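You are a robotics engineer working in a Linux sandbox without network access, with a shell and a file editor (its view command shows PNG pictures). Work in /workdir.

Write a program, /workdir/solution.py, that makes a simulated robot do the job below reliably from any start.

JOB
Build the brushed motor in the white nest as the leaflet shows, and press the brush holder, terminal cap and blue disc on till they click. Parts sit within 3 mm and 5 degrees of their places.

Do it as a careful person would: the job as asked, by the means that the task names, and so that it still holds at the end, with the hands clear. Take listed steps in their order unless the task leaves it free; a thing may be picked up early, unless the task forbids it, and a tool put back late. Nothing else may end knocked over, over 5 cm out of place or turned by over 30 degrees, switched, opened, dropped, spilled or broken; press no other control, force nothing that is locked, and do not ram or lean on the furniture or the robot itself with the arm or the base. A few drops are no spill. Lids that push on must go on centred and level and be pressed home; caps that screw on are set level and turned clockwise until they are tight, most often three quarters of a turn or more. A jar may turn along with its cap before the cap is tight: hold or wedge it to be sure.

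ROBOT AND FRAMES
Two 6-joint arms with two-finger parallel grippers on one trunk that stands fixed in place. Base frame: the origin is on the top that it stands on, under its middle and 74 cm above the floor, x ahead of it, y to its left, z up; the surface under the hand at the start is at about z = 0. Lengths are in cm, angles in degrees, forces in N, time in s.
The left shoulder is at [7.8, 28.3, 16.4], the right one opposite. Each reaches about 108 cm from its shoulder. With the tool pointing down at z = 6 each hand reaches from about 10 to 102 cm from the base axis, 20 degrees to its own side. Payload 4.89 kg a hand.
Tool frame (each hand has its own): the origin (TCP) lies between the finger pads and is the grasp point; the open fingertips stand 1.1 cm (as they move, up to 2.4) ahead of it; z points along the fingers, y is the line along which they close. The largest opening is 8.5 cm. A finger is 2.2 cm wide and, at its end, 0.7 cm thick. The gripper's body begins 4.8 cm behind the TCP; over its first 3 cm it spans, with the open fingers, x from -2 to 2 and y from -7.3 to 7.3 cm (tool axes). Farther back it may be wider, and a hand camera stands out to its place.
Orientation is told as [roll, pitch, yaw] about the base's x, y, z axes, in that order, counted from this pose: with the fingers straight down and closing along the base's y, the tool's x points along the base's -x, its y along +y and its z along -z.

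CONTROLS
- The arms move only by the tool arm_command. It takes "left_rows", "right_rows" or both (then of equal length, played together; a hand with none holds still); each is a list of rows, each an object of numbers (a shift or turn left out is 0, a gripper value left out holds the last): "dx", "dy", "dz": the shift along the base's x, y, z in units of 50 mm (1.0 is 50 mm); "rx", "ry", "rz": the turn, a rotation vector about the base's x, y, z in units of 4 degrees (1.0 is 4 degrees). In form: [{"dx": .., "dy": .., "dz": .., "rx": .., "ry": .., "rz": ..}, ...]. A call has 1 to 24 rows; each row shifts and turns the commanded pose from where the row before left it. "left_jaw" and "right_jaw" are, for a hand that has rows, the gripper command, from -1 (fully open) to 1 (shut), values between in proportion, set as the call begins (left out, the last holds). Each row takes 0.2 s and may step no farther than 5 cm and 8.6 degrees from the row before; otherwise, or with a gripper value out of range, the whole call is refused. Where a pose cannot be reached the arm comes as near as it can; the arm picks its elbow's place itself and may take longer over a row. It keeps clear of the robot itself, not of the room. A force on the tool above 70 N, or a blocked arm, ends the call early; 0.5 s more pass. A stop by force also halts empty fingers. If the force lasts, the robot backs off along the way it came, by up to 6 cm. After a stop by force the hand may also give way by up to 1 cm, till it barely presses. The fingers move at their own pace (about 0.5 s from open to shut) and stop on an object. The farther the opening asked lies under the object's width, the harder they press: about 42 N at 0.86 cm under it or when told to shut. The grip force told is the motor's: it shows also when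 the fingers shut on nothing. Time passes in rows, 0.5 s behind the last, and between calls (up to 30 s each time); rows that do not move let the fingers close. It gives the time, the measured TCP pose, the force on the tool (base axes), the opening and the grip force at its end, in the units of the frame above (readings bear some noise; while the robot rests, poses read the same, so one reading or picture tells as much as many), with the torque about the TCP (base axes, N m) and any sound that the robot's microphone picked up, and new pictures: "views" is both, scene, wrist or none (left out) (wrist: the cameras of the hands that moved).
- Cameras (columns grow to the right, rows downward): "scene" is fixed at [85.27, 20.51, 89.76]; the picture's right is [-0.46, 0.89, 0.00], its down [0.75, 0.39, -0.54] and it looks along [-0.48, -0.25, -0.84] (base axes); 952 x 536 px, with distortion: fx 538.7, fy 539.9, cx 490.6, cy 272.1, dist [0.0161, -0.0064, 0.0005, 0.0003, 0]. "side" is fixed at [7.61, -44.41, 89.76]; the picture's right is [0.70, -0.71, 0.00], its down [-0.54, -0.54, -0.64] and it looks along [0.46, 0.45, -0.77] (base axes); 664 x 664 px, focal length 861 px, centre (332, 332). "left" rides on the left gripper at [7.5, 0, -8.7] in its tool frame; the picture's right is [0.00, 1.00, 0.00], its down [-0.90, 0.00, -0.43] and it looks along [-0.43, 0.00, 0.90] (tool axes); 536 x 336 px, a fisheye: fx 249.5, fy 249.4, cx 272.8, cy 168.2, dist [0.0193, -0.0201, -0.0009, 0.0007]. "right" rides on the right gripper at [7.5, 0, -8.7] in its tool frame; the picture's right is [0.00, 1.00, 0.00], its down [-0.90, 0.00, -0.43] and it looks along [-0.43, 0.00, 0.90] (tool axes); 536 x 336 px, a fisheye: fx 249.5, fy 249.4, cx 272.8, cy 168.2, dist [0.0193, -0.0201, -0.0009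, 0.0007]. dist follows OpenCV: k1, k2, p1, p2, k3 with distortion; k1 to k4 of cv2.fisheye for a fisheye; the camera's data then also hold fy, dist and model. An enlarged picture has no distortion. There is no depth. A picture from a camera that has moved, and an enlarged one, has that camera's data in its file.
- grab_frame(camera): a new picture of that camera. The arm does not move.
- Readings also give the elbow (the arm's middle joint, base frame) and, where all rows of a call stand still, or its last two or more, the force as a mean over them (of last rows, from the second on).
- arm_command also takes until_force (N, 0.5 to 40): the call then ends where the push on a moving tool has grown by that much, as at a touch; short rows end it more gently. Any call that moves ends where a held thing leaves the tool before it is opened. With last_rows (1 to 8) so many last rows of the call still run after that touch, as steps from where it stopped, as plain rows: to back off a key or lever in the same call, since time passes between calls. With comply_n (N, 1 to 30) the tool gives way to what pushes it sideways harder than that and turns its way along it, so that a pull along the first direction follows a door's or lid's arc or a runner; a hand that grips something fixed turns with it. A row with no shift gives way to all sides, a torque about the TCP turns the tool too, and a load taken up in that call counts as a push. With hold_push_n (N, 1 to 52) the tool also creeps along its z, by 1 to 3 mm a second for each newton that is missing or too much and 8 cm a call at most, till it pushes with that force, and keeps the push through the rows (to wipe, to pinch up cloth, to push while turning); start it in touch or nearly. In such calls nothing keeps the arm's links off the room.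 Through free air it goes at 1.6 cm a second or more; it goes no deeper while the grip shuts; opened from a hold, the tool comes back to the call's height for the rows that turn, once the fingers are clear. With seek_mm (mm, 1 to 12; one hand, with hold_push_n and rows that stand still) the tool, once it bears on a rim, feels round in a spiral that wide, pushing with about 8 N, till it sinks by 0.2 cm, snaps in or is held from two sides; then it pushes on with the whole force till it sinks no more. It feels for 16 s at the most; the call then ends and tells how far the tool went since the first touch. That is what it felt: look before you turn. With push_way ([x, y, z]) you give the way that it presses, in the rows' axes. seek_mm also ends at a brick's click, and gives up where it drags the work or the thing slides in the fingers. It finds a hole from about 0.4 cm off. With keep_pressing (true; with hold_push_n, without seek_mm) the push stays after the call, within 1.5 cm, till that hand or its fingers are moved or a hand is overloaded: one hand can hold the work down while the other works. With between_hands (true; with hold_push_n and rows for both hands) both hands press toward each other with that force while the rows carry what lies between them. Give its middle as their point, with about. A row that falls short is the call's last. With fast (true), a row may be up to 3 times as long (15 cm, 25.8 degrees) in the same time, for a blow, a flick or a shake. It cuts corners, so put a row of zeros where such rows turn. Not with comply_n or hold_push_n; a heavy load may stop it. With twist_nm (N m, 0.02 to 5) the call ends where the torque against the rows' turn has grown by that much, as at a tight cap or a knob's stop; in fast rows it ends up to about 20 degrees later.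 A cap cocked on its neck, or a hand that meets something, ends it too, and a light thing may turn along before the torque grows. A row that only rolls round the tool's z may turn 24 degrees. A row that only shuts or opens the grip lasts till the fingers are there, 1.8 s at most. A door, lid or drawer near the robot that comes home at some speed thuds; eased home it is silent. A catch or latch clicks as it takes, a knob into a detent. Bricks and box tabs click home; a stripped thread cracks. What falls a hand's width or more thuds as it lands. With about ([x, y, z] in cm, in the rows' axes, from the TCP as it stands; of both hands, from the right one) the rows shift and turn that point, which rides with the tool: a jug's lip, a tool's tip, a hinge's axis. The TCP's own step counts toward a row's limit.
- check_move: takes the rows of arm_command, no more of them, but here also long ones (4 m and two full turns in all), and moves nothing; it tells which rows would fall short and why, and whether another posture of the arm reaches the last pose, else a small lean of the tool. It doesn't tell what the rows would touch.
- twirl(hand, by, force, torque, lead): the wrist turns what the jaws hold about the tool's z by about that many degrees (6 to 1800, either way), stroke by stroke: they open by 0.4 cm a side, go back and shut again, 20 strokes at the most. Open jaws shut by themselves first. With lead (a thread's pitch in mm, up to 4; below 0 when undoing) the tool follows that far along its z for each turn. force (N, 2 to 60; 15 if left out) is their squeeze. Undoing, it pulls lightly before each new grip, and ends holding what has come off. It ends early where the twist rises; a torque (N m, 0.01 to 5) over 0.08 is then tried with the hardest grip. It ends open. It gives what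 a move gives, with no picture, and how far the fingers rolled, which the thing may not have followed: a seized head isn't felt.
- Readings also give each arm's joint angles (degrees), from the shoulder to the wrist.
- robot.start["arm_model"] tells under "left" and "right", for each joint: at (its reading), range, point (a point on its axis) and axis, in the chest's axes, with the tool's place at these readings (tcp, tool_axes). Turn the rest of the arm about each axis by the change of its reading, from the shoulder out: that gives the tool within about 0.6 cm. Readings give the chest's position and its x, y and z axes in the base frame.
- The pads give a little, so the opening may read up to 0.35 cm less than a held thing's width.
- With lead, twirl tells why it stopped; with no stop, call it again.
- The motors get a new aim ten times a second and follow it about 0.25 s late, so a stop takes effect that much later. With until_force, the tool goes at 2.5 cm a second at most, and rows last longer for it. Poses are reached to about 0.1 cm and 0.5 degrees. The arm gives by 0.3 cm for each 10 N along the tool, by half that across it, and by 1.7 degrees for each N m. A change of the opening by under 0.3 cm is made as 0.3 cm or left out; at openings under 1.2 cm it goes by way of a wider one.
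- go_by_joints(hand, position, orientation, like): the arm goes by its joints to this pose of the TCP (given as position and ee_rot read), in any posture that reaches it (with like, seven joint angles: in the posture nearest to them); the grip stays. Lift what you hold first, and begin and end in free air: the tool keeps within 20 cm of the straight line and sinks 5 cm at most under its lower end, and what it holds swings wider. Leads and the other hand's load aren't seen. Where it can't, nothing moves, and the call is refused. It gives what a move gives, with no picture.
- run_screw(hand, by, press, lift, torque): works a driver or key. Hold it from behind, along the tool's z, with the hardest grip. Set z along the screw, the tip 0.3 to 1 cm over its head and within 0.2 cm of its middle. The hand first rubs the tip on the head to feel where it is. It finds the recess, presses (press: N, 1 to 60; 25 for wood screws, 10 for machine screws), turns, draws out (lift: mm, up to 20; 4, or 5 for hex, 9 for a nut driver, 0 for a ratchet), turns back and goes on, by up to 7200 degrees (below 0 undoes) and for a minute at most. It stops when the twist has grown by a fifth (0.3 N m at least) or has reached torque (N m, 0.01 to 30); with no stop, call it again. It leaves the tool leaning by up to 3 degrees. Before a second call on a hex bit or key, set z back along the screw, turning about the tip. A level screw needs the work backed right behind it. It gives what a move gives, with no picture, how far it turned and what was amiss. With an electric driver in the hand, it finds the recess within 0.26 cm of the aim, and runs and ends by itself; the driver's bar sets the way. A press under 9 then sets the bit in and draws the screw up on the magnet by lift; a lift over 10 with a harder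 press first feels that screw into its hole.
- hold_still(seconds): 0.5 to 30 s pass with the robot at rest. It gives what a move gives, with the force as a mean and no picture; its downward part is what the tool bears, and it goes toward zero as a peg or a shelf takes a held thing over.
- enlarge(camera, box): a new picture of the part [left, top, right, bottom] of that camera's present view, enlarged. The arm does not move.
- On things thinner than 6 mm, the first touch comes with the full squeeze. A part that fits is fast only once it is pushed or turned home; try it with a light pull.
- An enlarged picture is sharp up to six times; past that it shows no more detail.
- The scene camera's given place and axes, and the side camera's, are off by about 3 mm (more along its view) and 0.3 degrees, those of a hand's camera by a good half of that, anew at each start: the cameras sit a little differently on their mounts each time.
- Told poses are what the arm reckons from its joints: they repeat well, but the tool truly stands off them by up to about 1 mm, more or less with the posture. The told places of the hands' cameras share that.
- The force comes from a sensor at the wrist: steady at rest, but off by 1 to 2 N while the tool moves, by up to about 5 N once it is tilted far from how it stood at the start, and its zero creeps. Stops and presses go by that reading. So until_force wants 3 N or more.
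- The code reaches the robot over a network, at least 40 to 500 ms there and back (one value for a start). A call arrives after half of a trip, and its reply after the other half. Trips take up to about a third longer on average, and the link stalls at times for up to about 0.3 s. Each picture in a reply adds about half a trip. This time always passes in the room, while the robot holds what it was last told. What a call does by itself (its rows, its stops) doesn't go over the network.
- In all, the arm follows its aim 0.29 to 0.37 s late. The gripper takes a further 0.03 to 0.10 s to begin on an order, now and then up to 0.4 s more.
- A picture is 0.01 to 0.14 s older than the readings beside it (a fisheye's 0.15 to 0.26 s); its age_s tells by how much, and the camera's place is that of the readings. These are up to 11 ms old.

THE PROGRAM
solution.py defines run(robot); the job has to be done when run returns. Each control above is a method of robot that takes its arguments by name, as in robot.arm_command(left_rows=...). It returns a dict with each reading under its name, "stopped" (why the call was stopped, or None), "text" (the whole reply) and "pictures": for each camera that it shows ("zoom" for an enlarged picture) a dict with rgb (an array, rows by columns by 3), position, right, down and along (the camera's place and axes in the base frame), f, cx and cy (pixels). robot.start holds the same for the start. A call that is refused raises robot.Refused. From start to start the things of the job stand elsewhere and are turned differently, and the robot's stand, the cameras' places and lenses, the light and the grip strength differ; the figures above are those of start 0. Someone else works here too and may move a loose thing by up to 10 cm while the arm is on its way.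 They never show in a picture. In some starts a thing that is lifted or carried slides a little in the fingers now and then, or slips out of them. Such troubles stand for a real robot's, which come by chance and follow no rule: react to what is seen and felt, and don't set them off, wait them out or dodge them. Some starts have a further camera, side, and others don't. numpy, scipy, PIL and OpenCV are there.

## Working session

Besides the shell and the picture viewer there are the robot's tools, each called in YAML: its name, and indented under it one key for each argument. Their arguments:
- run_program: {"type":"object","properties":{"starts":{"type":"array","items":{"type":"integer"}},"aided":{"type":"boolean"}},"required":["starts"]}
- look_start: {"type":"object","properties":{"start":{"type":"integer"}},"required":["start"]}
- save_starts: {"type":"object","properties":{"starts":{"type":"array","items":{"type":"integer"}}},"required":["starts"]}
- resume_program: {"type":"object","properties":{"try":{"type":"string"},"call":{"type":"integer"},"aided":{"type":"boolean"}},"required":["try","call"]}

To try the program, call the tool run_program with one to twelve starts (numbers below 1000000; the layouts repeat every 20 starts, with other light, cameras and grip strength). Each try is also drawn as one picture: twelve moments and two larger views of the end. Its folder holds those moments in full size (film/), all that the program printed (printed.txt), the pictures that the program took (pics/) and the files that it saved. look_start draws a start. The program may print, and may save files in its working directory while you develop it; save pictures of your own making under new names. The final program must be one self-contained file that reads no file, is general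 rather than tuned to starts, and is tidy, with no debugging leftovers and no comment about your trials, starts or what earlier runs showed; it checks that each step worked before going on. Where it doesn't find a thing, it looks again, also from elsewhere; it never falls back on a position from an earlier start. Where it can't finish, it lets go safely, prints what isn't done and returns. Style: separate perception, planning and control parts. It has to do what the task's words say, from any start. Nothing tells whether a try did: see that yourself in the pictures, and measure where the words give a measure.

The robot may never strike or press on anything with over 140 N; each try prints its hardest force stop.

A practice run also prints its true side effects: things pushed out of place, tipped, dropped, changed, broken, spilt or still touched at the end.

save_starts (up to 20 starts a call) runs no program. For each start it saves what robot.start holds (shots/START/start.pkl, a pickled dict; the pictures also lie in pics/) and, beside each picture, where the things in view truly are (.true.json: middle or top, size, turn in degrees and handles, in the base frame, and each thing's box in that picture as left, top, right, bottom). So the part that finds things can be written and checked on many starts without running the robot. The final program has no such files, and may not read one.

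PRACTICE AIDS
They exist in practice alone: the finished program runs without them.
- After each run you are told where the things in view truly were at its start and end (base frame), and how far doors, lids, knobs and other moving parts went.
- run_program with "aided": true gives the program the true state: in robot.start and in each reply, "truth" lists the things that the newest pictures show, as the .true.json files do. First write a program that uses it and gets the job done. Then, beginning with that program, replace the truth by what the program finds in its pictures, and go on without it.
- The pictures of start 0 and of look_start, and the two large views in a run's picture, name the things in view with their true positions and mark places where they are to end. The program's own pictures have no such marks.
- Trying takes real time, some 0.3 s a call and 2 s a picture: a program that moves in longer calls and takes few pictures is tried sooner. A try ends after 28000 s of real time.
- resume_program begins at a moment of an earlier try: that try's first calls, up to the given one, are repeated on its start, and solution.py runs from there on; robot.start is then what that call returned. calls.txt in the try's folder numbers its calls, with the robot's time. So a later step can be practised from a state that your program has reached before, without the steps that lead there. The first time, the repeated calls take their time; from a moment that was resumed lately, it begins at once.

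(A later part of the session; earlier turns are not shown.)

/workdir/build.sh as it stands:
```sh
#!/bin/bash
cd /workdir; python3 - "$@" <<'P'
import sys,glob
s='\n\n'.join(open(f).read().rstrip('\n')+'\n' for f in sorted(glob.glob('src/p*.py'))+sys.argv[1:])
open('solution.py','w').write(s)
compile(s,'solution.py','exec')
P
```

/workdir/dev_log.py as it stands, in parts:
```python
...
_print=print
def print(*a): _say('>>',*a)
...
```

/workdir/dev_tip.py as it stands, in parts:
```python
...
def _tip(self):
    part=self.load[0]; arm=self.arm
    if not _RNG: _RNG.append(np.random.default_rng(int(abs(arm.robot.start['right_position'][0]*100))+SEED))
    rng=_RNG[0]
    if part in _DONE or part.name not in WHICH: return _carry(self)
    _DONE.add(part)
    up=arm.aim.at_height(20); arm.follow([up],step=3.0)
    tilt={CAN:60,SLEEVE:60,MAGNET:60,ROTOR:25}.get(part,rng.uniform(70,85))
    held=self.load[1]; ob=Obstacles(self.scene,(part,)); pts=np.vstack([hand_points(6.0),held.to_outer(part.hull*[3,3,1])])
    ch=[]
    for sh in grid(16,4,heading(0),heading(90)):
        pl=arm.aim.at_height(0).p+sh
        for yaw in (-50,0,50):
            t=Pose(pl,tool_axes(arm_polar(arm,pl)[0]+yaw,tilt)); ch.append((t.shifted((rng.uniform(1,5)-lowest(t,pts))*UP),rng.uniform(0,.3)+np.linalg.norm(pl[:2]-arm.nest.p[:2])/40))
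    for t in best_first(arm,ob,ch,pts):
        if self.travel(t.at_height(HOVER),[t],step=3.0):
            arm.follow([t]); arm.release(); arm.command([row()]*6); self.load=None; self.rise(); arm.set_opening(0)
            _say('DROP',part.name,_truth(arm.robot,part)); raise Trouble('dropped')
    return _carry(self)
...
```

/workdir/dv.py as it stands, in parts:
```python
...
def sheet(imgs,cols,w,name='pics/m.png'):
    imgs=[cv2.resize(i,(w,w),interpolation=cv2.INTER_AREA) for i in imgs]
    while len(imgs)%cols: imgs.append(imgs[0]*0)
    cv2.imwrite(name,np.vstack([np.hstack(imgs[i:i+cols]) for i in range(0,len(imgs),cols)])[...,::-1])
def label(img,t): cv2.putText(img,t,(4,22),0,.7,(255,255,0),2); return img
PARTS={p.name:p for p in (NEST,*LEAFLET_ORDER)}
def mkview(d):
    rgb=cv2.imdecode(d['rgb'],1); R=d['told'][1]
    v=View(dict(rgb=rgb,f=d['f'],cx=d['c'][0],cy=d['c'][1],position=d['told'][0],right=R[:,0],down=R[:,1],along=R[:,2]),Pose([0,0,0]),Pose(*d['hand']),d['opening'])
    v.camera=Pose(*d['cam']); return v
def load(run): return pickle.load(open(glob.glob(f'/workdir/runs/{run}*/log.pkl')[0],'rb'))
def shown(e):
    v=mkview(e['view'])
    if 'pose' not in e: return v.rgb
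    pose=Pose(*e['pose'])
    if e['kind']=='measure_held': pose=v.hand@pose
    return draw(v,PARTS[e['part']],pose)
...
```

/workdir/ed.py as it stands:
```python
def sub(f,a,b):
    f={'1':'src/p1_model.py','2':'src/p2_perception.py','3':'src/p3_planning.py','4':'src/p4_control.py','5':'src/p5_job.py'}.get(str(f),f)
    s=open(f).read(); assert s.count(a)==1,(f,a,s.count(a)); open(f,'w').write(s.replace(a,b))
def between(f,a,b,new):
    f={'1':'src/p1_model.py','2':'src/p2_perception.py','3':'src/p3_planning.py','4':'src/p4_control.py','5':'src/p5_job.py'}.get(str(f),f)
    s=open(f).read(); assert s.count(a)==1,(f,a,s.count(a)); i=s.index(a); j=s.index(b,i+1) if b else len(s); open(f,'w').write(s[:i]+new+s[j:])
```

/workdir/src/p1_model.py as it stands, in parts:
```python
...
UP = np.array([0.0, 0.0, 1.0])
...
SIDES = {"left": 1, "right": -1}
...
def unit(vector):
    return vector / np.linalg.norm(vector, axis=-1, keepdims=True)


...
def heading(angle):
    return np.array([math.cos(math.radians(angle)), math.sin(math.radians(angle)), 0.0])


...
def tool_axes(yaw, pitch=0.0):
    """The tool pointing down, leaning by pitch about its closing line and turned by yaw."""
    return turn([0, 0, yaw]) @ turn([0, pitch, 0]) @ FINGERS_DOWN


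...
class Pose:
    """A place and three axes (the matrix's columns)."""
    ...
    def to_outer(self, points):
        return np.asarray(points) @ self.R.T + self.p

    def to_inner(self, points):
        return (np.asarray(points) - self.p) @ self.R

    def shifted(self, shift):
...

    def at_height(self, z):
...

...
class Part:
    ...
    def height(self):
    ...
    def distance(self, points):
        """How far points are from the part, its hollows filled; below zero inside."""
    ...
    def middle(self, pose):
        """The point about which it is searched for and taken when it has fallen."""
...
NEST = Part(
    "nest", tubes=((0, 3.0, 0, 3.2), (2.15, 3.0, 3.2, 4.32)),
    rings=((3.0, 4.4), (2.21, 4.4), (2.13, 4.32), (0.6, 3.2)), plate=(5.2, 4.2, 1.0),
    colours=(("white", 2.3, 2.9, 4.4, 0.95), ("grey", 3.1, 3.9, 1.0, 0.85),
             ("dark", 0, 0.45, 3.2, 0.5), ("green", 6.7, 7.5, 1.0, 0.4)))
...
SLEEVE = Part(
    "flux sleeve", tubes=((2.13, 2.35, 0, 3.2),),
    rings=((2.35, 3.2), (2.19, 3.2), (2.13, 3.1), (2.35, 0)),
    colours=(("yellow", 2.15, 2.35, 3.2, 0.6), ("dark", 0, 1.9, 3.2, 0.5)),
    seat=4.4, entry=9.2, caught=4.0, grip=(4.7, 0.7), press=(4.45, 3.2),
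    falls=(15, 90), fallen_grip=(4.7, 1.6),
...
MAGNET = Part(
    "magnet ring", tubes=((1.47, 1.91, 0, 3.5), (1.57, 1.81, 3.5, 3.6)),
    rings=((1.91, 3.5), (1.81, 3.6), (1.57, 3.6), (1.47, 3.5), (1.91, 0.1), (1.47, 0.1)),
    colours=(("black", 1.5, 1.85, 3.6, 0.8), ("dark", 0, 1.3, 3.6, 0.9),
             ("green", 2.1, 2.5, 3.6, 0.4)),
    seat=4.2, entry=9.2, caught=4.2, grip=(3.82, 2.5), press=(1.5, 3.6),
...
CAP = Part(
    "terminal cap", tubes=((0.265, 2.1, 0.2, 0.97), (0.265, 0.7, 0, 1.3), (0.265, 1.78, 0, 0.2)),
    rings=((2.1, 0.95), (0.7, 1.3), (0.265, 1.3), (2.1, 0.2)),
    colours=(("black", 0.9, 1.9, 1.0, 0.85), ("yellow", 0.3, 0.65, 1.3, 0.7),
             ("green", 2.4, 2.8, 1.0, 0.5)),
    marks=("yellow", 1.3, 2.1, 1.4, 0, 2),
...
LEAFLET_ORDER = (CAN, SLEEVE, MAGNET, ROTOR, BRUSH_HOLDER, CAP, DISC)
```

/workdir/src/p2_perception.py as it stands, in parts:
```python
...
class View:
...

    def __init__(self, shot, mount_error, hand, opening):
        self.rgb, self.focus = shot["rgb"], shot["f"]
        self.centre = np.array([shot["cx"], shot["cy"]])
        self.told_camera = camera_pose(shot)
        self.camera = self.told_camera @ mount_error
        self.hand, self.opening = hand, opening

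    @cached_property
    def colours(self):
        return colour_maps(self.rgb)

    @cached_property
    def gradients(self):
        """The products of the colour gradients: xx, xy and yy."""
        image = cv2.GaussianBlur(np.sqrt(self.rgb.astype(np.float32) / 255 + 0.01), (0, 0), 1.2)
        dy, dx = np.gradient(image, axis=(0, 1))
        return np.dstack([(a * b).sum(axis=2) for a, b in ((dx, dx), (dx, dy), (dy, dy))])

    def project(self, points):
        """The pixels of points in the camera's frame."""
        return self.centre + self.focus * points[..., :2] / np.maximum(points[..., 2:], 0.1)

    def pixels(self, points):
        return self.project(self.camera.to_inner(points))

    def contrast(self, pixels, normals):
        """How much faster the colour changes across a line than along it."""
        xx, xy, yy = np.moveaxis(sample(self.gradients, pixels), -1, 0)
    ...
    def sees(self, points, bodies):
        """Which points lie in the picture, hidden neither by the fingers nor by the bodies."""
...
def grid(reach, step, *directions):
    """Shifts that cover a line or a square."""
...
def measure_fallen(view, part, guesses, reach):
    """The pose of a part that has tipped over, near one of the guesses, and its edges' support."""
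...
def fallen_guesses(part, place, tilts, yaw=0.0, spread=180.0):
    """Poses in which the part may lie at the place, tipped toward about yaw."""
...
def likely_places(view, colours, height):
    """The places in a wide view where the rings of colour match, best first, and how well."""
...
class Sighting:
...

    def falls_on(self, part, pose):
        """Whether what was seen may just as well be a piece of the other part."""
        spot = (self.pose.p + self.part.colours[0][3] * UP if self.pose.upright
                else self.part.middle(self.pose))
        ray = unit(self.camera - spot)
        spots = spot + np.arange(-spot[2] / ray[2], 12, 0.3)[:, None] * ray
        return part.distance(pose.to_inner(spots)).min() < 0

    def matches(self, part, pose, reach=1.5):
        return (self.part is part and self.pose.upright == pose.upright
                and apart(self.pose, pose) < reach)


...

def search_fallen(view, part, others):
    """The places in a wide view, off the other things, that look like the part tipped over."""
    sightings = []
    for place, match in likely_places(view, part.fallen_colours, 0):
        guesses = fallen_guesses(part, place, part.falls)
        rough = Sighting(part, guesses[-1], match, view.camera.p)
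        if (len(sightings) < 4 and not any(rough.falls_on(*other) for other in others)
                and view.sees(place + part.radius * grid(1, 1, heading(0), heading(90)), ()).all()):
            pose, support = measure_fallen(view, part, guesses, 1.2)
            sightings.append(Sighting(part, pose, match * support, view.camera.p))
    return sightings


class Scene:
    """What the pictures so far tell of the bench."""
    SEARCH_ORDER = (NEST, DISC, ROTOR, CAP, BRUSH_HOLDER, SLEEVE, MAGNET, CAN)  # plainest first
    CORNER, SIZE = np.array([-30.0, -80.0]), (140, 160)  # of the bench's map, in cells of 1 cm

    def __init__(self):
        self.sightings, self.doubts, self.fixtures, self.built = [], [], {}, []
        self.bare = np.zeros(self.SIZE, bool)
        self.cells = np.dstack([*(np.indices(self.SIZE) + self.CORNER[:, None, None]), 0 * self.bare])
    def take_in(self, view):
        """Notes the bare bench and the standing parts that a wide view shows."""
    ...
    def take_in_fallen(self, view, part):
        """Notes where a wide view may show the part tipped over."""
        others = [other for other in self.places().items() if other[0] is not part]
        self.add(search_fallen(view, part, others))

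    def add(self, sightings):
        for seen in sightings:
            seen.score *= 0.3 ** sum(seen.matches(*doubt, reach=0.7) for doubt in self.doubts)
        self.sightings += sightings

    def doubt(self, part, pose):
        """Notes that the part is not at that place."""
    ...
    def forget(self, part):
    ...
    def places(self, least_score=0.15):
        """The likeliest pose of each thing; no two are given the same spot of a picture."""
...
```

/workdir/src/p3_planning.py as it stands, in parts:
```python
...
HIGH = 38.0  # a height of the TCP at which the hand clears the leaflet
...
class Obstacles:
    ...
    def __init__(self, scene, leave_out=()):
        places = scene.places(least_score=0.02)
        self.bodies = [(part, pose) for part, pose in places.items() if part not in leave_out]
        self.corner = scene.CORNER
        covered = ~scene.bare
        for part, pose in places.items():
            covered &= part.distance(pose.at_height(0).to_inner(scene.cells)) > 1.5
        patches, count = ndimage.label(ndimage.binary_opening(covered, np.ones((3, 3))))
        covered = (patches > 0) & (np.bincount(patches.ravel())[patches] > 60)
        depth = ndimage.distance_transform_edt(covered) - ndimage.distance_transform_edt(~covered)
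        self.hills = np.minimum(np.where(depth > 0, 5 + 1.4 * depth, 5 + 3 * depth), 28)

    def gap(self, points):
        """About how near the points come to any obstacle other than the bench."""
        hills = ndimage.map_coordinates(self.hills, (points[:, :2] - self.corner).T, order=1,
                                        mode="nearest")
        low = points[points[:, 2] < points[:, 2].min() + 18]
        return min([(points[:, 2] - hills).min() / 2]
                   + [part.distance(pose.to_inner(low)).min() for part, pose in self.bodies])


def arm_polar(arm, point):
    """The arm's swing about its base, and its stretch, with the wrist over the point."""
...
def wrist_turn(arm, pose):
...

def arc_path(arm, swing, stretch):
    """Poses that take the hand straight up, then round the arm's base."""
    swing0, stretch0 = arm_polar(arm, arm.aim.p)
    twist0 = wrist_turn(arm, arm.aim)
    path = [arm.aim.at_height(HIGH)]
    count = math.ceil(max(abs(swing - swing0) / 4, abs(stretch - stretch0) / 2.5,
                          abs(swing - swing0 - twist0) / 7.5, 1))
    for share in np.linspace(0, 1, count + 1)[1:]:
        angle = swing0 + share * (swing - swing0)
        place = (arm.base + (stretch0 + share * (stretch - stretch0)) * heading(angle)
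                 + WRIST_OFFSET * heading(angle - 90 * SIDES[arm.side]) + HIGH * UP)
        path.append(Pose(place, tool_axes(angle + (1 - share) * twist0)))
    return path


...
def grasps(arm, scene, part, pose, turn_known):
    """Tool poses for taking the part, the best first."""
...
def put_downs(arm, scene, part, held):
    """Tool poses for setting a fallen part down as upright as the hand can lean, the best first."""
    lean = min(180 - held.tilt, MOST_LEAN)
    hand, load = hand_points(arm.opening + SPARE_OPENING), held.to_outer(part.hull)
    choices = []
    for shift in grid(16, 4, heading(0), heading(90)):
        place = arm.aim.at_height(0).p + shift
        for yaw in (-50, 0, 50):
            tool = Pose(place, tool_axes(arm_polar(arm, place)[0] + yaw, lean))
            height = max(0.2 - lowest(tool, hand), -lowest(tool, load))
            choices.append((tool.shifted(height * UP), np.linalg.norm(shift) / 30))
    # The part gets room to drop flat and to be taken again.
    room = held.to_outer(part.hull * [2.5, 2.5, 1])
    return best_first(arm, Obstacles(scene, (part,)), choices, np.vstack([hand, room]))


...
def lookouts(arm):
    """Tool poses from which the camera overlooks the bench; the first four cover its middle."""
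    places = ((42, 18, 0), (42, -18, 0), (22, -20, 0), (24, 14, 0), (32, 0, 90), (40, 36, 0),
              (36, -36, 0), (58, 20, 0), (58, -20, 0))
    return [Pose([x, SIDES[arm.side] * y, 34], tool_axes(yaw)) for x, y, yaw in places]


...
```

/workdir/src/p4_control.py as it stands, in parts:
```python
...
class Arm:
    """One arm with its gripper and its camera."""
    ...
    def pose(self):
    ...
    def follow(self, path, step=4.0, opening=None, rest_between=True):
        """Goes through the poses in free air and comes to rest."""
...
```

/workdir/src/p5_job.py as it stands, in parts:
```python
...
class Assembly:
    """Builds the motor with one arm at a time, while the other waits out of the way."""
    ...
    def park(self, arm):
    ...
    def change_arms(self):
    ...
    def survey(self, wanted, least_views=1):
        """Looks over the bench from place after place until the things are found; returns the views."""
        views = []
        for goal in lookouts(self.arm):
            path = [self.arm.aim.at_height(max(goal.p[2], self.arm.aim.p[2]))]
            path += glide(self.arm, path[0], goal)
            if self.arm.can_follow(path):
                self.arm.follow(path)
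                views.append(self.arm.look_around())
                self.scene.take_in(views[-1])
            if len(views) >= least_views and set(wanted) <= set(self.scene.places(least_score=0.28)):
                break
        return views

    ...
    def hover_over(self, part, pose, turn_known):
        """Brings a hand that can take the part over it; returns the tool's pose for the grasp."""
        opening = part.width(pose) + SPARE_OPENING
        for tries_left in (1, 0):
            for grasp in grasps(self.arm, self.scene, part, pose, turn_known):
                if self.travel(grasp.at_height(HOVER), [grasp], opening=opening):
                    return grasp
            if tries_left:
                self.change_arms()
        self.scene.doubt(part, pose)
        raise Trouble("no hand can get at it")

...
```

View /workdir/runs/019_start5/film.png

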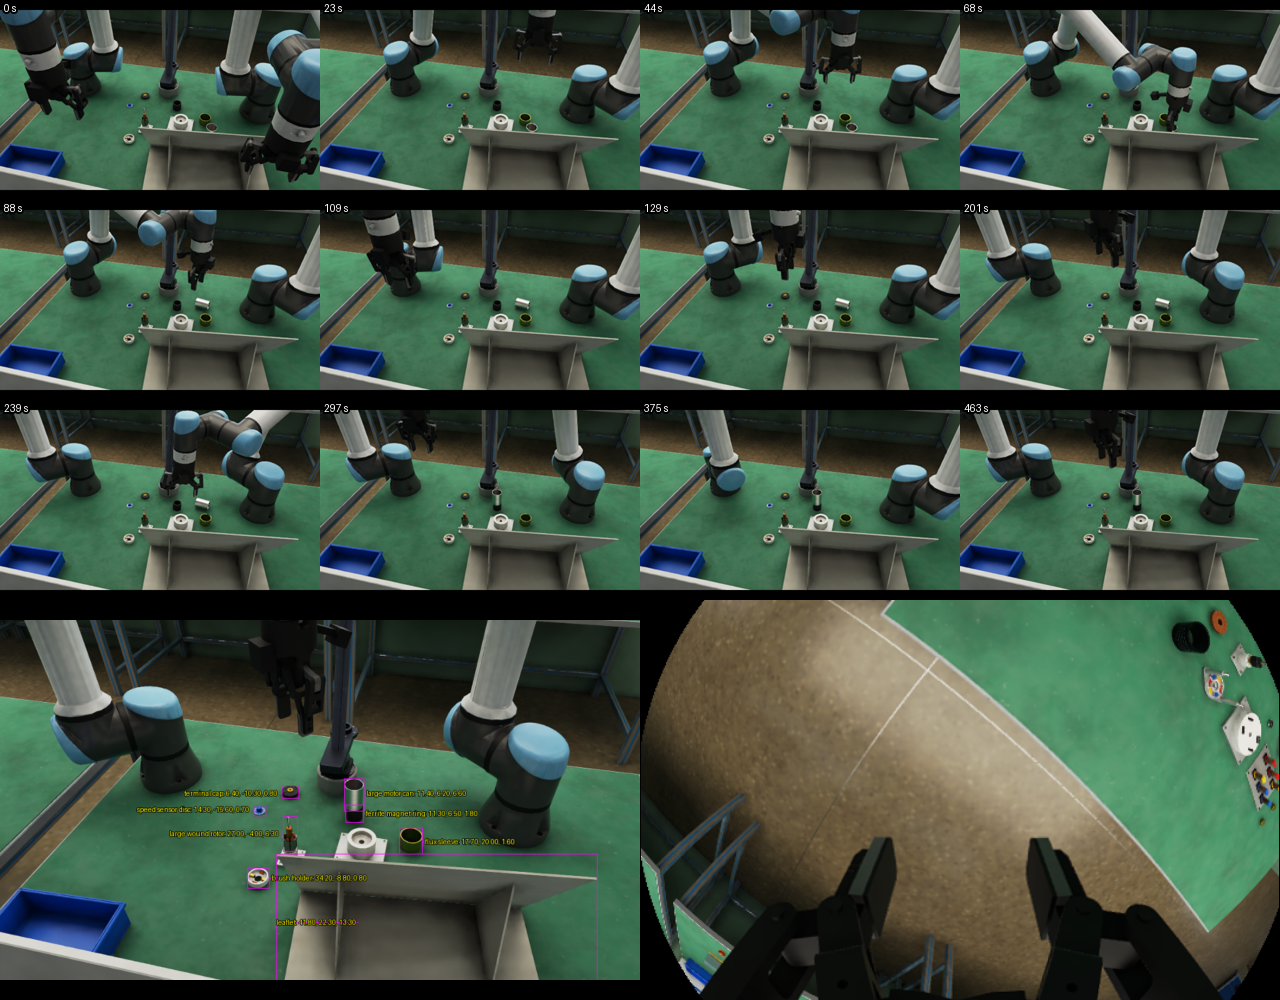

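```bash
cd /workdir && tail -n +29 runs/019_start5/log.txt | cut -c1-200 | head -70; ls runs/019_start5; python3 - <<'E'
from dv import *
L=load('019_start5')
ims=[label(shown(L[i]),str(i)) for i in (13,14,15,16,17,18,19,20)]
sheet(ims,4,400)
E
```

```text
#21 wide [23 -39 35]
#22 cal 6 ('[-0.11 0.18 -0.19]', '[0.23 -0.17 -0.25]', '[21.92 10.00 0.00]', -269.97, 0.04)
>> The can needs another attempt: no hand can get at it.
#23 wide [16 10 24]
#24 on_motor can [21.86 10.13 3.23] d [-0.07 0.13 0.03] rot [0.0 0.0 0.0] sup 0.10 
#25 on_motor can [21.92 9.91 4.45] d [-0.00 -0.09 1.25] rot [0.0 0.0 0.0] sup 0.16 
#26 on_motor can [22.10 10.11 3.19] d [0.18 0.11 -0.01] rot [0.0 0.0 0.0] sup 0.12 
#27 on_motor can [21.84 9.97 4.37] d [-0.08 -0.03 1.17] rot [0.0 0.0 0.0] sup 0.18 
#28 fallen can [8.3 17.5 2.1] t91 y79 -> [7.7 17.6 2.0] t90 y79 sup 0.59
#29 fallen can [7.7 17.6 2.0] t90 y79 -> [7.7 17.6 2.0] t90 y78 sup 0.53
   t256 l [7.75 17.52 3.32] yaw -101 o 5.71 F [-0.4 -0.3 0.7] {'until_force': 5} 
   t258 l [7.75 17.51 3.34] yaw -102 o 4.17 F [0.2 -0.2 0.6]  
#30 held can [-2.87 -0.02 1.32] d [0.05 -0.00 -0.07] rot [-0.0 0.0 -0.0] sup 0.67 
   t269 l [11.69 5.50 5.05] yaw -60 o 4.12 F [-0.6 1.8 1.8] {'until_force': 4} stopped in row 2 (left hand): the force on the tool changed by as much as was asked; the c
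#31 wide [12 6 18]
#32 standing can [11.38 5.52 0.00] d [-0.92 1.04 0.00] rot [0.0 0.0 0.0] sup 0.20 like 0.62
#33 wide [12 5 18]
#34 wide [42 18 34]
#35 wide [42 -18 34]
#36 wide [22 -20 34]
#37 wide [24 14 34]
#38 wide [32 -0 34]
#39 wide [40 36 34]
#40 wide [58 20 34]
#41 wide [58 -20 34]
  found 0.77@[37 2]t94 0.75@[46 41]t89 0.75@[50 5]t89 0.69@[50 5]t98 0.65@[37 2]t93 0.63@[50 4]t89 0.53@[36 11]t94 0.51@[38 2]t90
>> The can needs another attempt: the left arm did not get where it was sent.
#42 wide [23 39 35]
>> The can needs another attempt: no hand can get at it.
#43 wide [32 0 38]
>> The can needs another attempt: no hand can get at it.
#44 wide [32 -0 38]
>> The can needs another attempt: no hand can get at it.
#45 wide [32 -0 38]
>> The can needs another attempt: no hand can get at it.
#46 wide [32 0 38]
>> Stopped: the can could not be fitted.
>> Not done: can, flux sleeve, magnet ring, rotor, brush holder, terminal cap, blue disc.
real 1060
calls.txt
film
film.png
log.pkl
log.txt
pics
printed.txt
solution.py
```

View /workdir/pics/m.png

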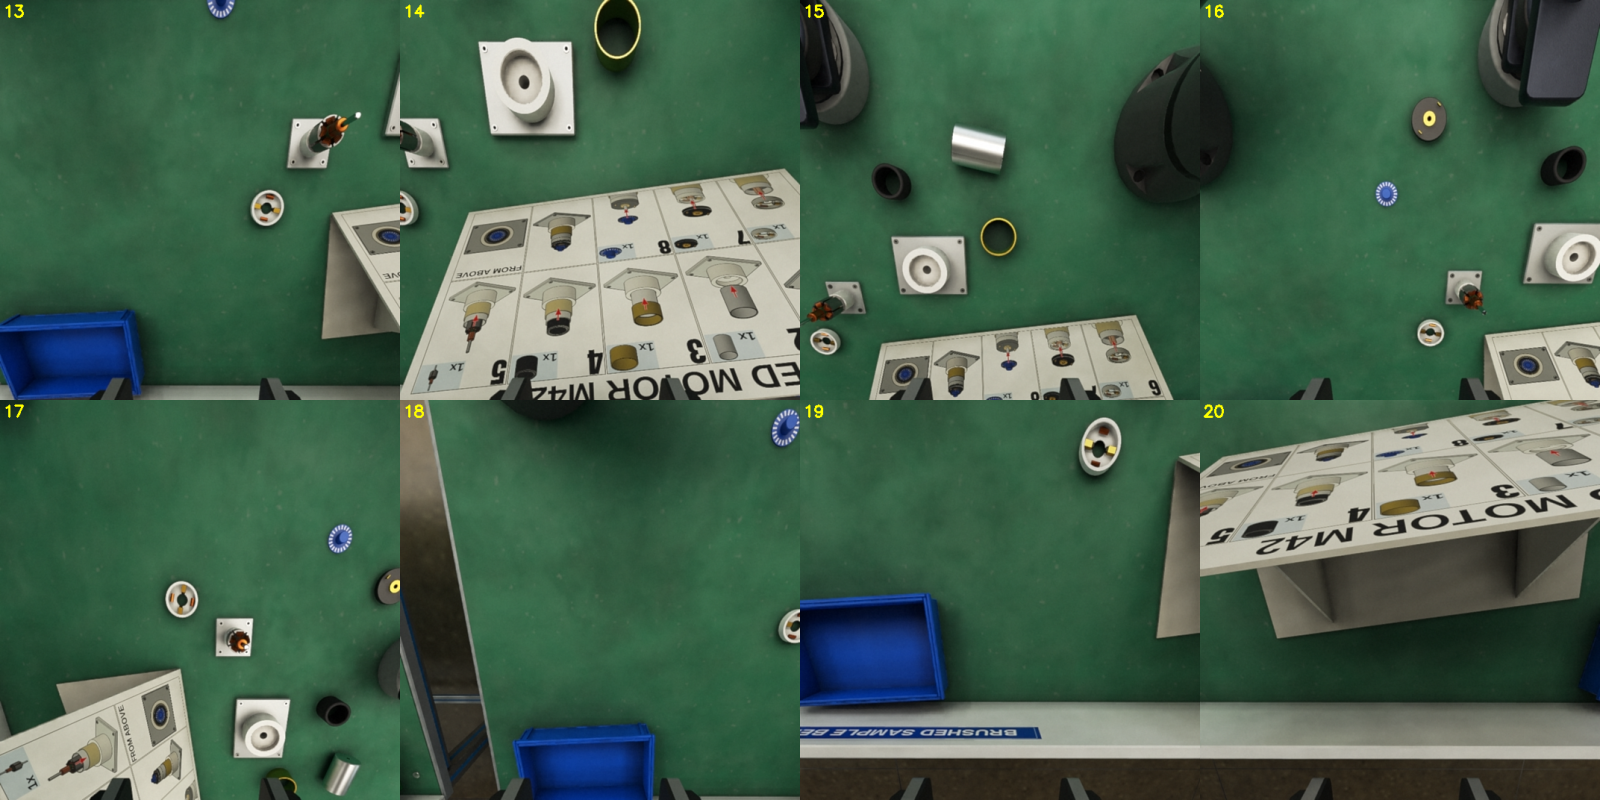

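```bash
cd /workdir && python3 - <<'E'
from dv import *
L=load('019_start5'); sc=Scene()
for i,e in enumerate(L[:31]):
    if e['kind']=='wide':
        sc.take_in(mkview(e['view'])); P=sc.places(.02)
        print(i,[(round(s.score,2),s.pose.p[:2].round(1).tolist()) for s in sorted(sc.sightings,key=lambda s:-s.score) if s.part is MAGNET][:4], P.get(MAGNET) and P[MAGNET].p[:2], P.get(CAP) and P[CAP].p[:2], P.get(SLEEVE) and P[SLEEVE].p[:2])
    if e['kind']=='cal': sc.fixtures[NEST]=Pose(*e['nest'])
E
cat > dev_y.py <<'E'
def _run(robot):
    A=Assembly(robot); A.park(A.idle); arm=A.arm
    arm.follow([arm.aim.at_height(38),Pose([58,20,38],tool_axes(0)),Pose([58,20,34],tool_axes(0))])
    c=Arm.command
    def cc(self,rows,*a,**k):
        r=c(self,rows,*a,**k); _print(len(rows),self.pose.p,round(self.pose.yaw),self.reading['right_joint angles'],self.reading['text'].splitlines()[0][:200]); return r
    Arm.command=cc
    _print([p.p.round().tolist() for p in arc_path(arm,-140,52)[::6]])
    try: A.park(arm)
    except Trouble as t: _print(t)
E
./build.sh dev_log.py dev_y.py
```

```text
0 [(np.float64(0.08), [26.6, -3.6]), (np.float64(0.08), [61.3, -26.5]), (np.float64(0.06), [60.0, 12.6]), (np.float64(0.04), [52.9, 11.0])] [ 61.297 -26.496] None None
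1 [(np.float64(0.11), [24.1, 23.0]), (np.float64(0.1), [18.0, 19.6]), (np.float64(0.08), [26.6, -3.6]), (np.float64(0.08), [61.3, -26.5])] [18.029 19.646] [25.272 22.573] None
2 [(np.float64(0.73), [11.2, 6.1]), (np.float64(0.19), [1.4, 38.0]), (np.float64(0.15), [11.2, 38.0]), (np.float64(0.14), [4.2, 3.4])] [11.242  6.07 ] [25.272 22.573] [17.467 19.558]
3 [(np.float64(0.73), [11.2, 6.6]), (np.float64(0.73), [11.2, 6.1]), (np.float64(0.19), [1.4, 38.0]), (np.float64(0.18), [27.9, -3.2])] [11.247  6.572] [  6.223 -10.459] [17.467 19.558]
8 [(np.float64(0.73), [11.2, 6.6]), (np.float64(0.73), [11.2, 6.1]), (np.float64(0.64), [11.4, 6.4]), (np.float64(0.19), [1.4, 38.0])] [11.247  6.572] [  6.223 -10.459] [17.467 19.558]
10 [(np.float64(0.73), [11.2, 6.6]), (np.float64(0.73), [11.2, 6.1]), (np.float64(0.64), [11.4, 6.4]), (np.float64(0.19), [1.4, 38.0])] [11.247  6.572] [  6.223 -10.459] [17.467 19.558]
12 [(np.float64(0.73), [11.2, 6.6]), (np.float64(0.73), [11.2, 6.1]), (np.float64(0.64), [11.4, 6.4]), (np.float64(0.63), [11.4, 6.4])] [11.247  6.572] [  6.223 -10.459] [17.83  19.921]
13 [(np.float64(0.73), [11.2, 6.6]), (np.float64(0.73), [11.2, 6.1]), (np.float64(0.64), [11.4, 6.4]), (np.float64(0.63), [11.4, 6.4])] [11.247  6.572] [  6.223 -10.459] [17.83  19.921]
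14 [(np.float64(0.73), [11.2, 6.6]), (np.float64(0.73), [11.2, 6.1]), (np.float64(0.64), [11.4, 6.4]), (np.float64(0.63), [11.4, 6.4])] [11.247  6.572] [  6.223 -10.459] [17.83  19.921]
15 [(np.float64(0.74), [11.4, 6.4]), (np.float64(0.73), [11.2, 6.6]), (np.float64(0.73), [11.2, 6.1]), (np.float64(0.64), [11.4, 6.4])] [11.369  6.431] [  6.223 -10.459] [17.83  19.921]
16 [(np.float64(0.74), [11.4, 6.4]), (np.float64(0.74), [11.4, 6.4]), (np.float64(0.73), [11.2, 6.6]), (np.float64(0.73), [11.2, 6.1])] [11.404  6.42 ] [  6.223 -10.459] [17.83  19.921]
17 [(np.float64(0.74), [11.4, 6.4]), (np.float64(0.74), [11.4, 6.4]), (np.float64(0.73), [11.2, 6.6]), (np.float64(0.73), [11.2, 6.1])] [11.404  6.42 ] [  6.223 -10.459] [17.83  19.921]
18 [(np.float64(0.74), [11.4, 6.4]), (np.float64(0.74), [11.4, 6.4]), (np.float64(0.73), [11.2, 6.6]), (np.float64(0.73), [11.2, 6.1])] [11.404  6.42 ] [  6.223 -10.459] [17.83  19.921]
19 [(np.float64(0.74), [11.4, 6.4]), (np.float64(0.74), [11.4, 6.4]), (np.float64(0.73), [11.2, 6.6]), (np.float64(0.73), [11.2, 6.1])] [11.404  6.42 ] [  6.223 -10.459] [17.83  19.921]
20 [(np.float64(0.74), [11.4, 6.4]), (np.float64(0.74), [11.4, 6.4]), (np.float64(0.73), [11.2, 6.6]), (np.float64(0.73), [11.2, 6.1])] [11.404  6.42 ] [  6.223 -10.459] [17.83  19.921]
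21 [(np.float64(0.74), [11.4, 6.4]), (np.float64(0.74), [11.4, 6.4]), (np.float64(0.73), [11.2, 6.6]), (np.float64(0.73), [11.2, 6.1])] [11.404  6.42 ] [  6.223 -10.459] [17.83  19.921]
23 [(np.float64(0.74), [11.3, 6.5]), (np.float64(0.74), [11.4, 6.4]), (np.float64(0.74), [11.4, 6.4]), (np.float64(0.73), [11.2, 6.6])] [11.275  6.455] [  6.223 -10.459] [17.83  19.921]
```

run_program:
  starts: [5]
  aided: true

```text
start 5: the program crashed; ended at 13 s after 3 calls; force stops 0; side effects: none; picture: runs/020_start5/film.png
truly, at the start (base frame, cm): large motor can middle [25.4, 22.8, 3.0], turned 71.0 degrees; flux sleeve middle [17.5, 19.8, 1.6], turned -5.0 degrees; ferrite magnet ring middle [11.4, 6.5, 1.8], turned 48.0 degrees; large wound rotor middle [27.0, -4.0, 6.3], turned -90.0 degrees; brush holder middle [34.2, -8.8, 0.8], turned -102.0 degrees; terminal cap middle [6.4, -10.3, 0.8], turned 141.0 degrees; speed sensor disc middle [14.3, -15.6, 0.7], turned 73.0 degrees; leaflet middle [41.8, 22.3, 13.3], turned -83.0 degrees; parts bin middle [55.5, 58.0, 3.0], turned -93.0 degrees; parts bin middle [55.5, -38.0, 3.0], turned -87.0 degrees
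truly, at the end (base frame, cm): large motor can middle [25.4, 22.8, 3.0], turned 71.0 degrees; flux sleeve middle [17.5, 19.8, 1.6], turned -5.0 degrees; ferrite magnet ring middle [11.4, 6.5, 1.8], turned 48.0 degrees; large wound rotor middle [27.0, -4.0, 6.3], turned -90.0 degrees; brush holder middle [34.2, -8.8, 0.8], turned -102.0 degrees; terminal cap middle [6.4, -10.3, 0.8], turned 141.0 degrees; speed sensor disc middle [14.3, -15.6, 0.7], turned 73.0 degrees; leaflet middle [41.8, 22.3, 13.3], turned -83.0 degrees

Traceback (most recent call last):
  File "solution.py", line 1569, in run
    try: _run(robot)
         ~~~~^^^^^^^
  File "solution.py", line 1590, in _run
    arm.follow([arm.aim.at_height(38),Pose([58,20,38],tool_axes(0)),Pose([58,20,34],tool_axes(0))])
    ~~~~~~~~~~^^^^^^^^^^^^^^^^^^^^^^^^^^^^^^^^^^^^^^^^^^^^^^^^^^^^^^^^^^^^^^^^^^^^^^^^^^^^^^^^^^^^^
  File "solution.py", line 1105, in follow
    raise Trouble(f"the {self.side} arm did not get where it was sent")
<run_path>.Trouble: the right arm did not get where it was sent
```

```bash
cd /workdir && cat > e3.py <<'E'
from ed import *
between(2,'def search_fallen','class Scene','''def search_fallen(view, part, stands_alone):
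    """The places in a wide view that look like the part tipped over and like nothing else."""
    sightings = []
    for place, match in likely_places(view, part.fallen_colours, 0):
        guesses = fallen_guesses(part, place, part.falls)
        if (len(sightings) < 4 and stands_alone(Sighting(part, guesses[-1], match, view.camera.p))
                and view.sees(place + part.radius * grid(1, 1, heading(0), heading(90)), ()).all()):
            pose, support = measure_fallen(view, part, guesses, 1.2)
            sightings.append(Sighting(part, pose, match * support, view.camera.p))
    return sightings


''')
between(2,'    def falls_on','    def matches','''    @cached_property
    def sight_line(self):
        """Points on the line from the bench through what was seen, most of the way to the camera."""
        spot = (self.pose.p + self.part.colours[0][3] * UP if self.pose.upright
                else self.part.middle(self.pose))
        ray = unit(self.camera - spot)
        return spot + np.arange(-spot[2], 25, 0.25)[:, None] * ray / ray[2]

    def falls_on(self, part, pose):
        """Whether what was seen may just as well be a piece of the other part."""
        return part.distance(pose.to_inner(self.sight_line)).min() < 0

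''')
sub(2,'''        others = [other for other in self.places().items() if other[0] is not part]
        self.add(search_fallen(view, part, others))
''','''        others = [other for other in self.places().items() if other[0] is not part]
        clutter = self.clutter()

        def stands_alone(seen):
            return (self.read(clutter, seen.sight_line).max() < 0
                    and not any(seen.falls_on(*other) for other in others))

        self.add(search_fallen(view, part, stands_alone))
''')
open('src/p2_perception.py','a').write('''
    def clutter(self):
        """A map of how deep each cell lies in a large patch that is neither bench nor a part."""
        covered = ~self.bare
        for part, pose in self.places(least_score=0.02).items():
            covered &= part.distance(pose.at_height(0).to_inner(self.cells)) > 1.5
        patches, _ = ndimage.label(ndimage.binary_opening(covered, np.ones((3, 3))))
        covered = (patches > 0) & (np.bincount(patches.ravel())[patches] > 60)
        return ndimage.distance_transform_edt(covered) - ndimage.distance_transform_edt(~covered)

    def read(self, bench_map, points):
        return ndimage.map_coordinates(bench_map, (points[:, :2] - self.CORNER).T, order=1,
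                                       mode="nearest")
''')
between(3,'        places = scene.places(least_score=0.02)','        low = points','''        self.scene, depth = scene, scene.clutter()
        self.bodies = [body for body in scene.places(least_score=0.02).items()
                       if body[0] not in leave_out]
        self.hills = np.minimum(np.where(depth > 0, 5 + 1.4 * depth, 5 + 3 * depth), 28)

    def gap(self, points):
        """About how near the points come to any obstacle other than the bench."""
        hills = self.scene.read(self.hills, points)
''')
sub(3,'''def arc_path(arm, swing, stretch):
    """Poses that take the hand straight up, then round the arm's base."""
    swing0, stretch0 = arm_polar(arm, arm.aim.p)
    twist0 = wrist_turn(arm, arm.aim)
    path = [arm.aim.at_height(HIGH)]
''','''def pulled_in(arm, pose):
    """The upright pose, drawn toward the arm's base if it is too far out for its height."""
    excess = arm_polar(arm, pose.p)[1] - 10 - math.sqrt(79 ** 2 - (pose.p[2] + 8) ** 2)
    return pose.shifted(max(excess, 0) * unit(arm.base - pose.at_height(0).p))


def arc_path(arm, swing, stretch):
    """Poses that take the hand up, then round the arm's base."""
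    path = [pulled_in(arm, arm.aim.at_height(HIGH))]
    swing0, stretch0 = arm_polar(arm, path[0].p)
    twist0 = wrist_turn(arm, path[0])
''')
sub(3,'return [Pose([x, SIDES[arm.side] * y, 34], tool_axes(yaw)) for x, y, yaw in places]','''return [pulled_in(arm, Pose([x, SIDES[arm.side] * y, 34], tool_axes(yaw)))
            for x, y, yaw in places]''')
sub(3,'room = held.to_outer(part.hull * [2.5, 2.5, 1])','room = held.to_outer(np.vstack([part.hull * [k, k, 1] for k in (0.3, 1, 1.7, 2.4)]))')
sub(5,'path = [self.arm.aim.at_height(max(goal.p[2], self.arm.aim.p[2]))]','path = [pulled_in(self.arm, self.arm.aim.at_height(max(goal.p[2], self.arm.aim.p[2])))]')
sub(5,'''            if tries_left:
                self.change_arms()
''','''            if not (tries_left and grasps(self.idle, self.scene, part, pose, turn_known)):
                break
            self.change_arms()
''')
E
python3 e3.py; sed -i 's/tilt={CAN:60,SLEEVE:60,MAGNET:60,ROTOR:25}/tilt={CAN:75,SLEEVE:75,MAGNET:72,ROTOR:25}/; s/rng.uniform(1,5)-lowest/(rng.uniform(1,5) if part.clicks else .3)-lowest/' dev_tip.py; ./build.sh dev_log.py dev_tip.py
cat > t9.py <<'E'
from dv import *
import sys,time
L=load(sys.argv[1]); part=PARTS[sys.argv[2]]; a,b=int(sys.argv[3]),int(sys.argv[4]); sc=Scene(); V=[]
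for i,e in enumerate(L[:b+1]):
    if e['kind']=='wide':
        v=mkview(e['view']); sc.take_in(v)
        if i>=a: V.append(v)
    if e['kind']=='cal': sc.fixtures[NEST]=Pose(*e['nest']); sc.built=[PARTS[n] for n in e['built']]
sc.built=list(LEAFLET_ORDER[:LEAFLET_ORDER.index(part)])
sc.forget(part); t=time.time()
for v in V: sc.take_in_fallen(v,part)
print(time.time()-t,[(round(float(s.score),2),part.middle(s.pose)[:2].round().tolist(),round(s.pose.tilt)) for s in sorted(sc.sightings,key=lambda s:-s.score) if s.part is part][:8])
E
python3 t9.py 019_start5 can 13 20; python3 t9.py 019_start2 can 11 18; python3 t9.py 019_start9 can 15 22
```

```text
3.0006635189056396 [(0.78, [8.0, 18.0], 91), (0.63, [8.0, 18.0], 89)]
2.1439597606658936 [(0.41, [3.0, 3.0], 95)]
1.0306921005249023 []
```

run_program:
  starts: [2,5,9]
  aided: true

```text
start 2: the program ran to its end; ended at 221 s after 189 calls; force stops 0; side effects: none; picture: runs/021_start2/film.png
truly, at the start (base frame, cm): large motor can middle [20.3, 19.0, 3.0], turned 128.0 degrees; flux sleeve middle [10.7, 14.9, 1.6], turned -15.0 degrees; ferrite magnet ring middle [25.7, 31.6, 1.8], turned 60.0 degrees; large wound rotor middle [22.0, -9.0, 6.3], turned -90.0 degrees; brush holder middle [27.6, -1.9, 0.8], turned 37.0 degrees; terminal cap middle [22.6, -19.1, 0.8], turned -46.0 degrees; speed sensor disc middle [14.3, -5.1, 0.7], turned 23.0 degrees; parts bin middle [50.5, 53.0, 3.0], turned -93.0 degrees; leaflet middle [43.4, 4.2, 13.3], turned -94.0 degrees
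truly, at the end (base frame, cm): large motor can middle [17.0, 5.0, 6.2], turned 111.0 degrees; flux sleeve middle [7.9, 17.6, 1.6], turned 122.0 degrees; ferrite magnet ring middle [25.7, 31.6, 1.8], turned 60.0 degrees; large wound rotor middle [22.0, -9.0, 6.3], turned -90.0 degrees; brush holder middle [27.6, -1.9, 0.8], turned 37.0 degrees; terminal cap middle [22.6, -19.1, 0.8], turned -46.0 degrees; speed sensor disc middle [14.3, -5.1, 0.7], turned 23.0 degrees; leaflet middle [43.4, 4.2, 13.3], turned -94.0 degrees
The can needs another attempt: dropped. | The can needs another attempt: it was not as it had been seen. | The flux sleeve needs another attempt: the left arm did not get where it was sent. | Stopped: the left arm did not get where it was sent. | Not done: flux sleeve, magnet ring, rotor, brush holder, terminal cap, blue disc.

start 5: the program ran to its end; ended at 736 s after 499 calls; force stops 0; side effects: none; picture: runs/021_start5/film.png
truly, at the start (base frame, cm): large motor can middle [25.4, 22.8, 3.0], turned 71.0 degrees; flux sleeve middle [17.5, 19.8, 1.6], turned -5.0 degrees; ferrite magnet ring middle [11.4, 6.5, 1.8], turned 48.0 degrees; large wound rotor middle [27.0, -4.0, 6.3], turned -90.0 degrees; brush holder middle [34.2, -8.8, 0.8], turned -102.0 degrees; terminal cap middle [6.4, -10.3, 0.8], turned 141.0 degrees; speed sensor disc middle [14.3, -15.6, 0.7], turned 73.0 degrees; leaflet middle [41.8, 22.3, 13.3], turned -83.0 degrees; parts bin middle [55.5, 58.0, 3.0], turned -93.0 degrees; parts bin middle [55.5, -38.0, 3.0], turned -87.0 degrees
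truly, at the end (base frame, cm): large motor can middle [22.1, 10.0, 6.2], turned 57.0 degrees; flux sleeve middle [22.0, 10.0, 6.0], turned -87.0 degrees; ferrite magnet ring middle [22.1, 10.0, 6.0], turned 92.0 degrees; large wound rotor middle [14.2, 7.9, 1.4], turned 169.0 degrees; brush holder middle [34.2, -8.8, 0.8], turned -102.0 degrees; terminal cap middle [6.4, -10.3, 0.8], turned 141.0 degrees; speed sensor disc middle [14.3, -15.6, 0.7], turned 73.0 degrees; leaflet middle [41.8, 22.3, 13.3], turned -83.0 degrees
The can needs another attempt: dropped. | The flux sleeve needs another attempt: dropped. | The magnet ring needs another attempt: dropped. | The magnet ring needs another attempt: it was not as it had been seen. | The rotor needs another attempt: dropped. | The rotor needs another attempt: the fingers met something on their way down. | The rotor needs another attempt: the fingers met something on

start 9: the program ran to its end; ended at 696 s after 431 calls; force stops 0; side effects: none; picture: runs/021_start9/film.png
truly, at the start (base frame, cm): large motor can middle [27.0, 7.1, 3.0], turned 180.0 degrees; flux sleeve middle [26.1, -12.4, 1.6], turned 13.0 degrees; ferrite magnet ring middle [20.5, -2.4, 1.8], turned 0.0 degrees; large wound rotor middle [42.0, -19.0, 6.3], turned -90.0 degrees; brush holder middle [49.3, 6.8, 0.8], turned -61.0 degrees; terminal cap middle [34.4, -30.6, 0.8], turned -49.0 degrees; speed sensor disc middle [41.6, 9.1, 0.7], turned 57.0 degrees; leaflet middle [66.1, -5.6, 13.3], turned -89.0 degrees; parts bin middle [70.5, -53.0, 3.0], turned -87.0 degrees; parts bin middle [70.5, 43.0, 3.0], turned -93.0 degrees
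truly, at the end (base frame, cm): large motor can middle [37.0, -5.0, 6.2], turned -107.0 degrees; flux sleeve middle [37.0, -5.0, 6.0], turned 65.0 degrees; ferrite magnet ring middle [37.0, -5.0, 6.0], turned 95.0 degrees; large wound rotor middle [42.0, -19.0, 6.3], turned -90.0 degrees; brush holder middle [49.3, 6.8, 0.8], turned -61.0 degrees; terminal cap middle [34.4, -30.6, 0.8], turned -49.0 degrees; speed sensor disc middle [41.6, 9.1, 0.7], turned 57.0 degrees; leaflet middle [66.1, -5.6, 13.3], turned -89.0 degrees
The can needs another attempt: it was not as it had been seen. | The can needs another attempt: dropped. | The flux sleeve needs another attempt: dropped. | The magnet ring needs another attempt: dropped. | The magnet ring needs another attempt: no hand can get at it. | The magnet ring needs another attempt: no hand can get at it. | The magnet ring needs another attempt: no hand can get at it. | T
```

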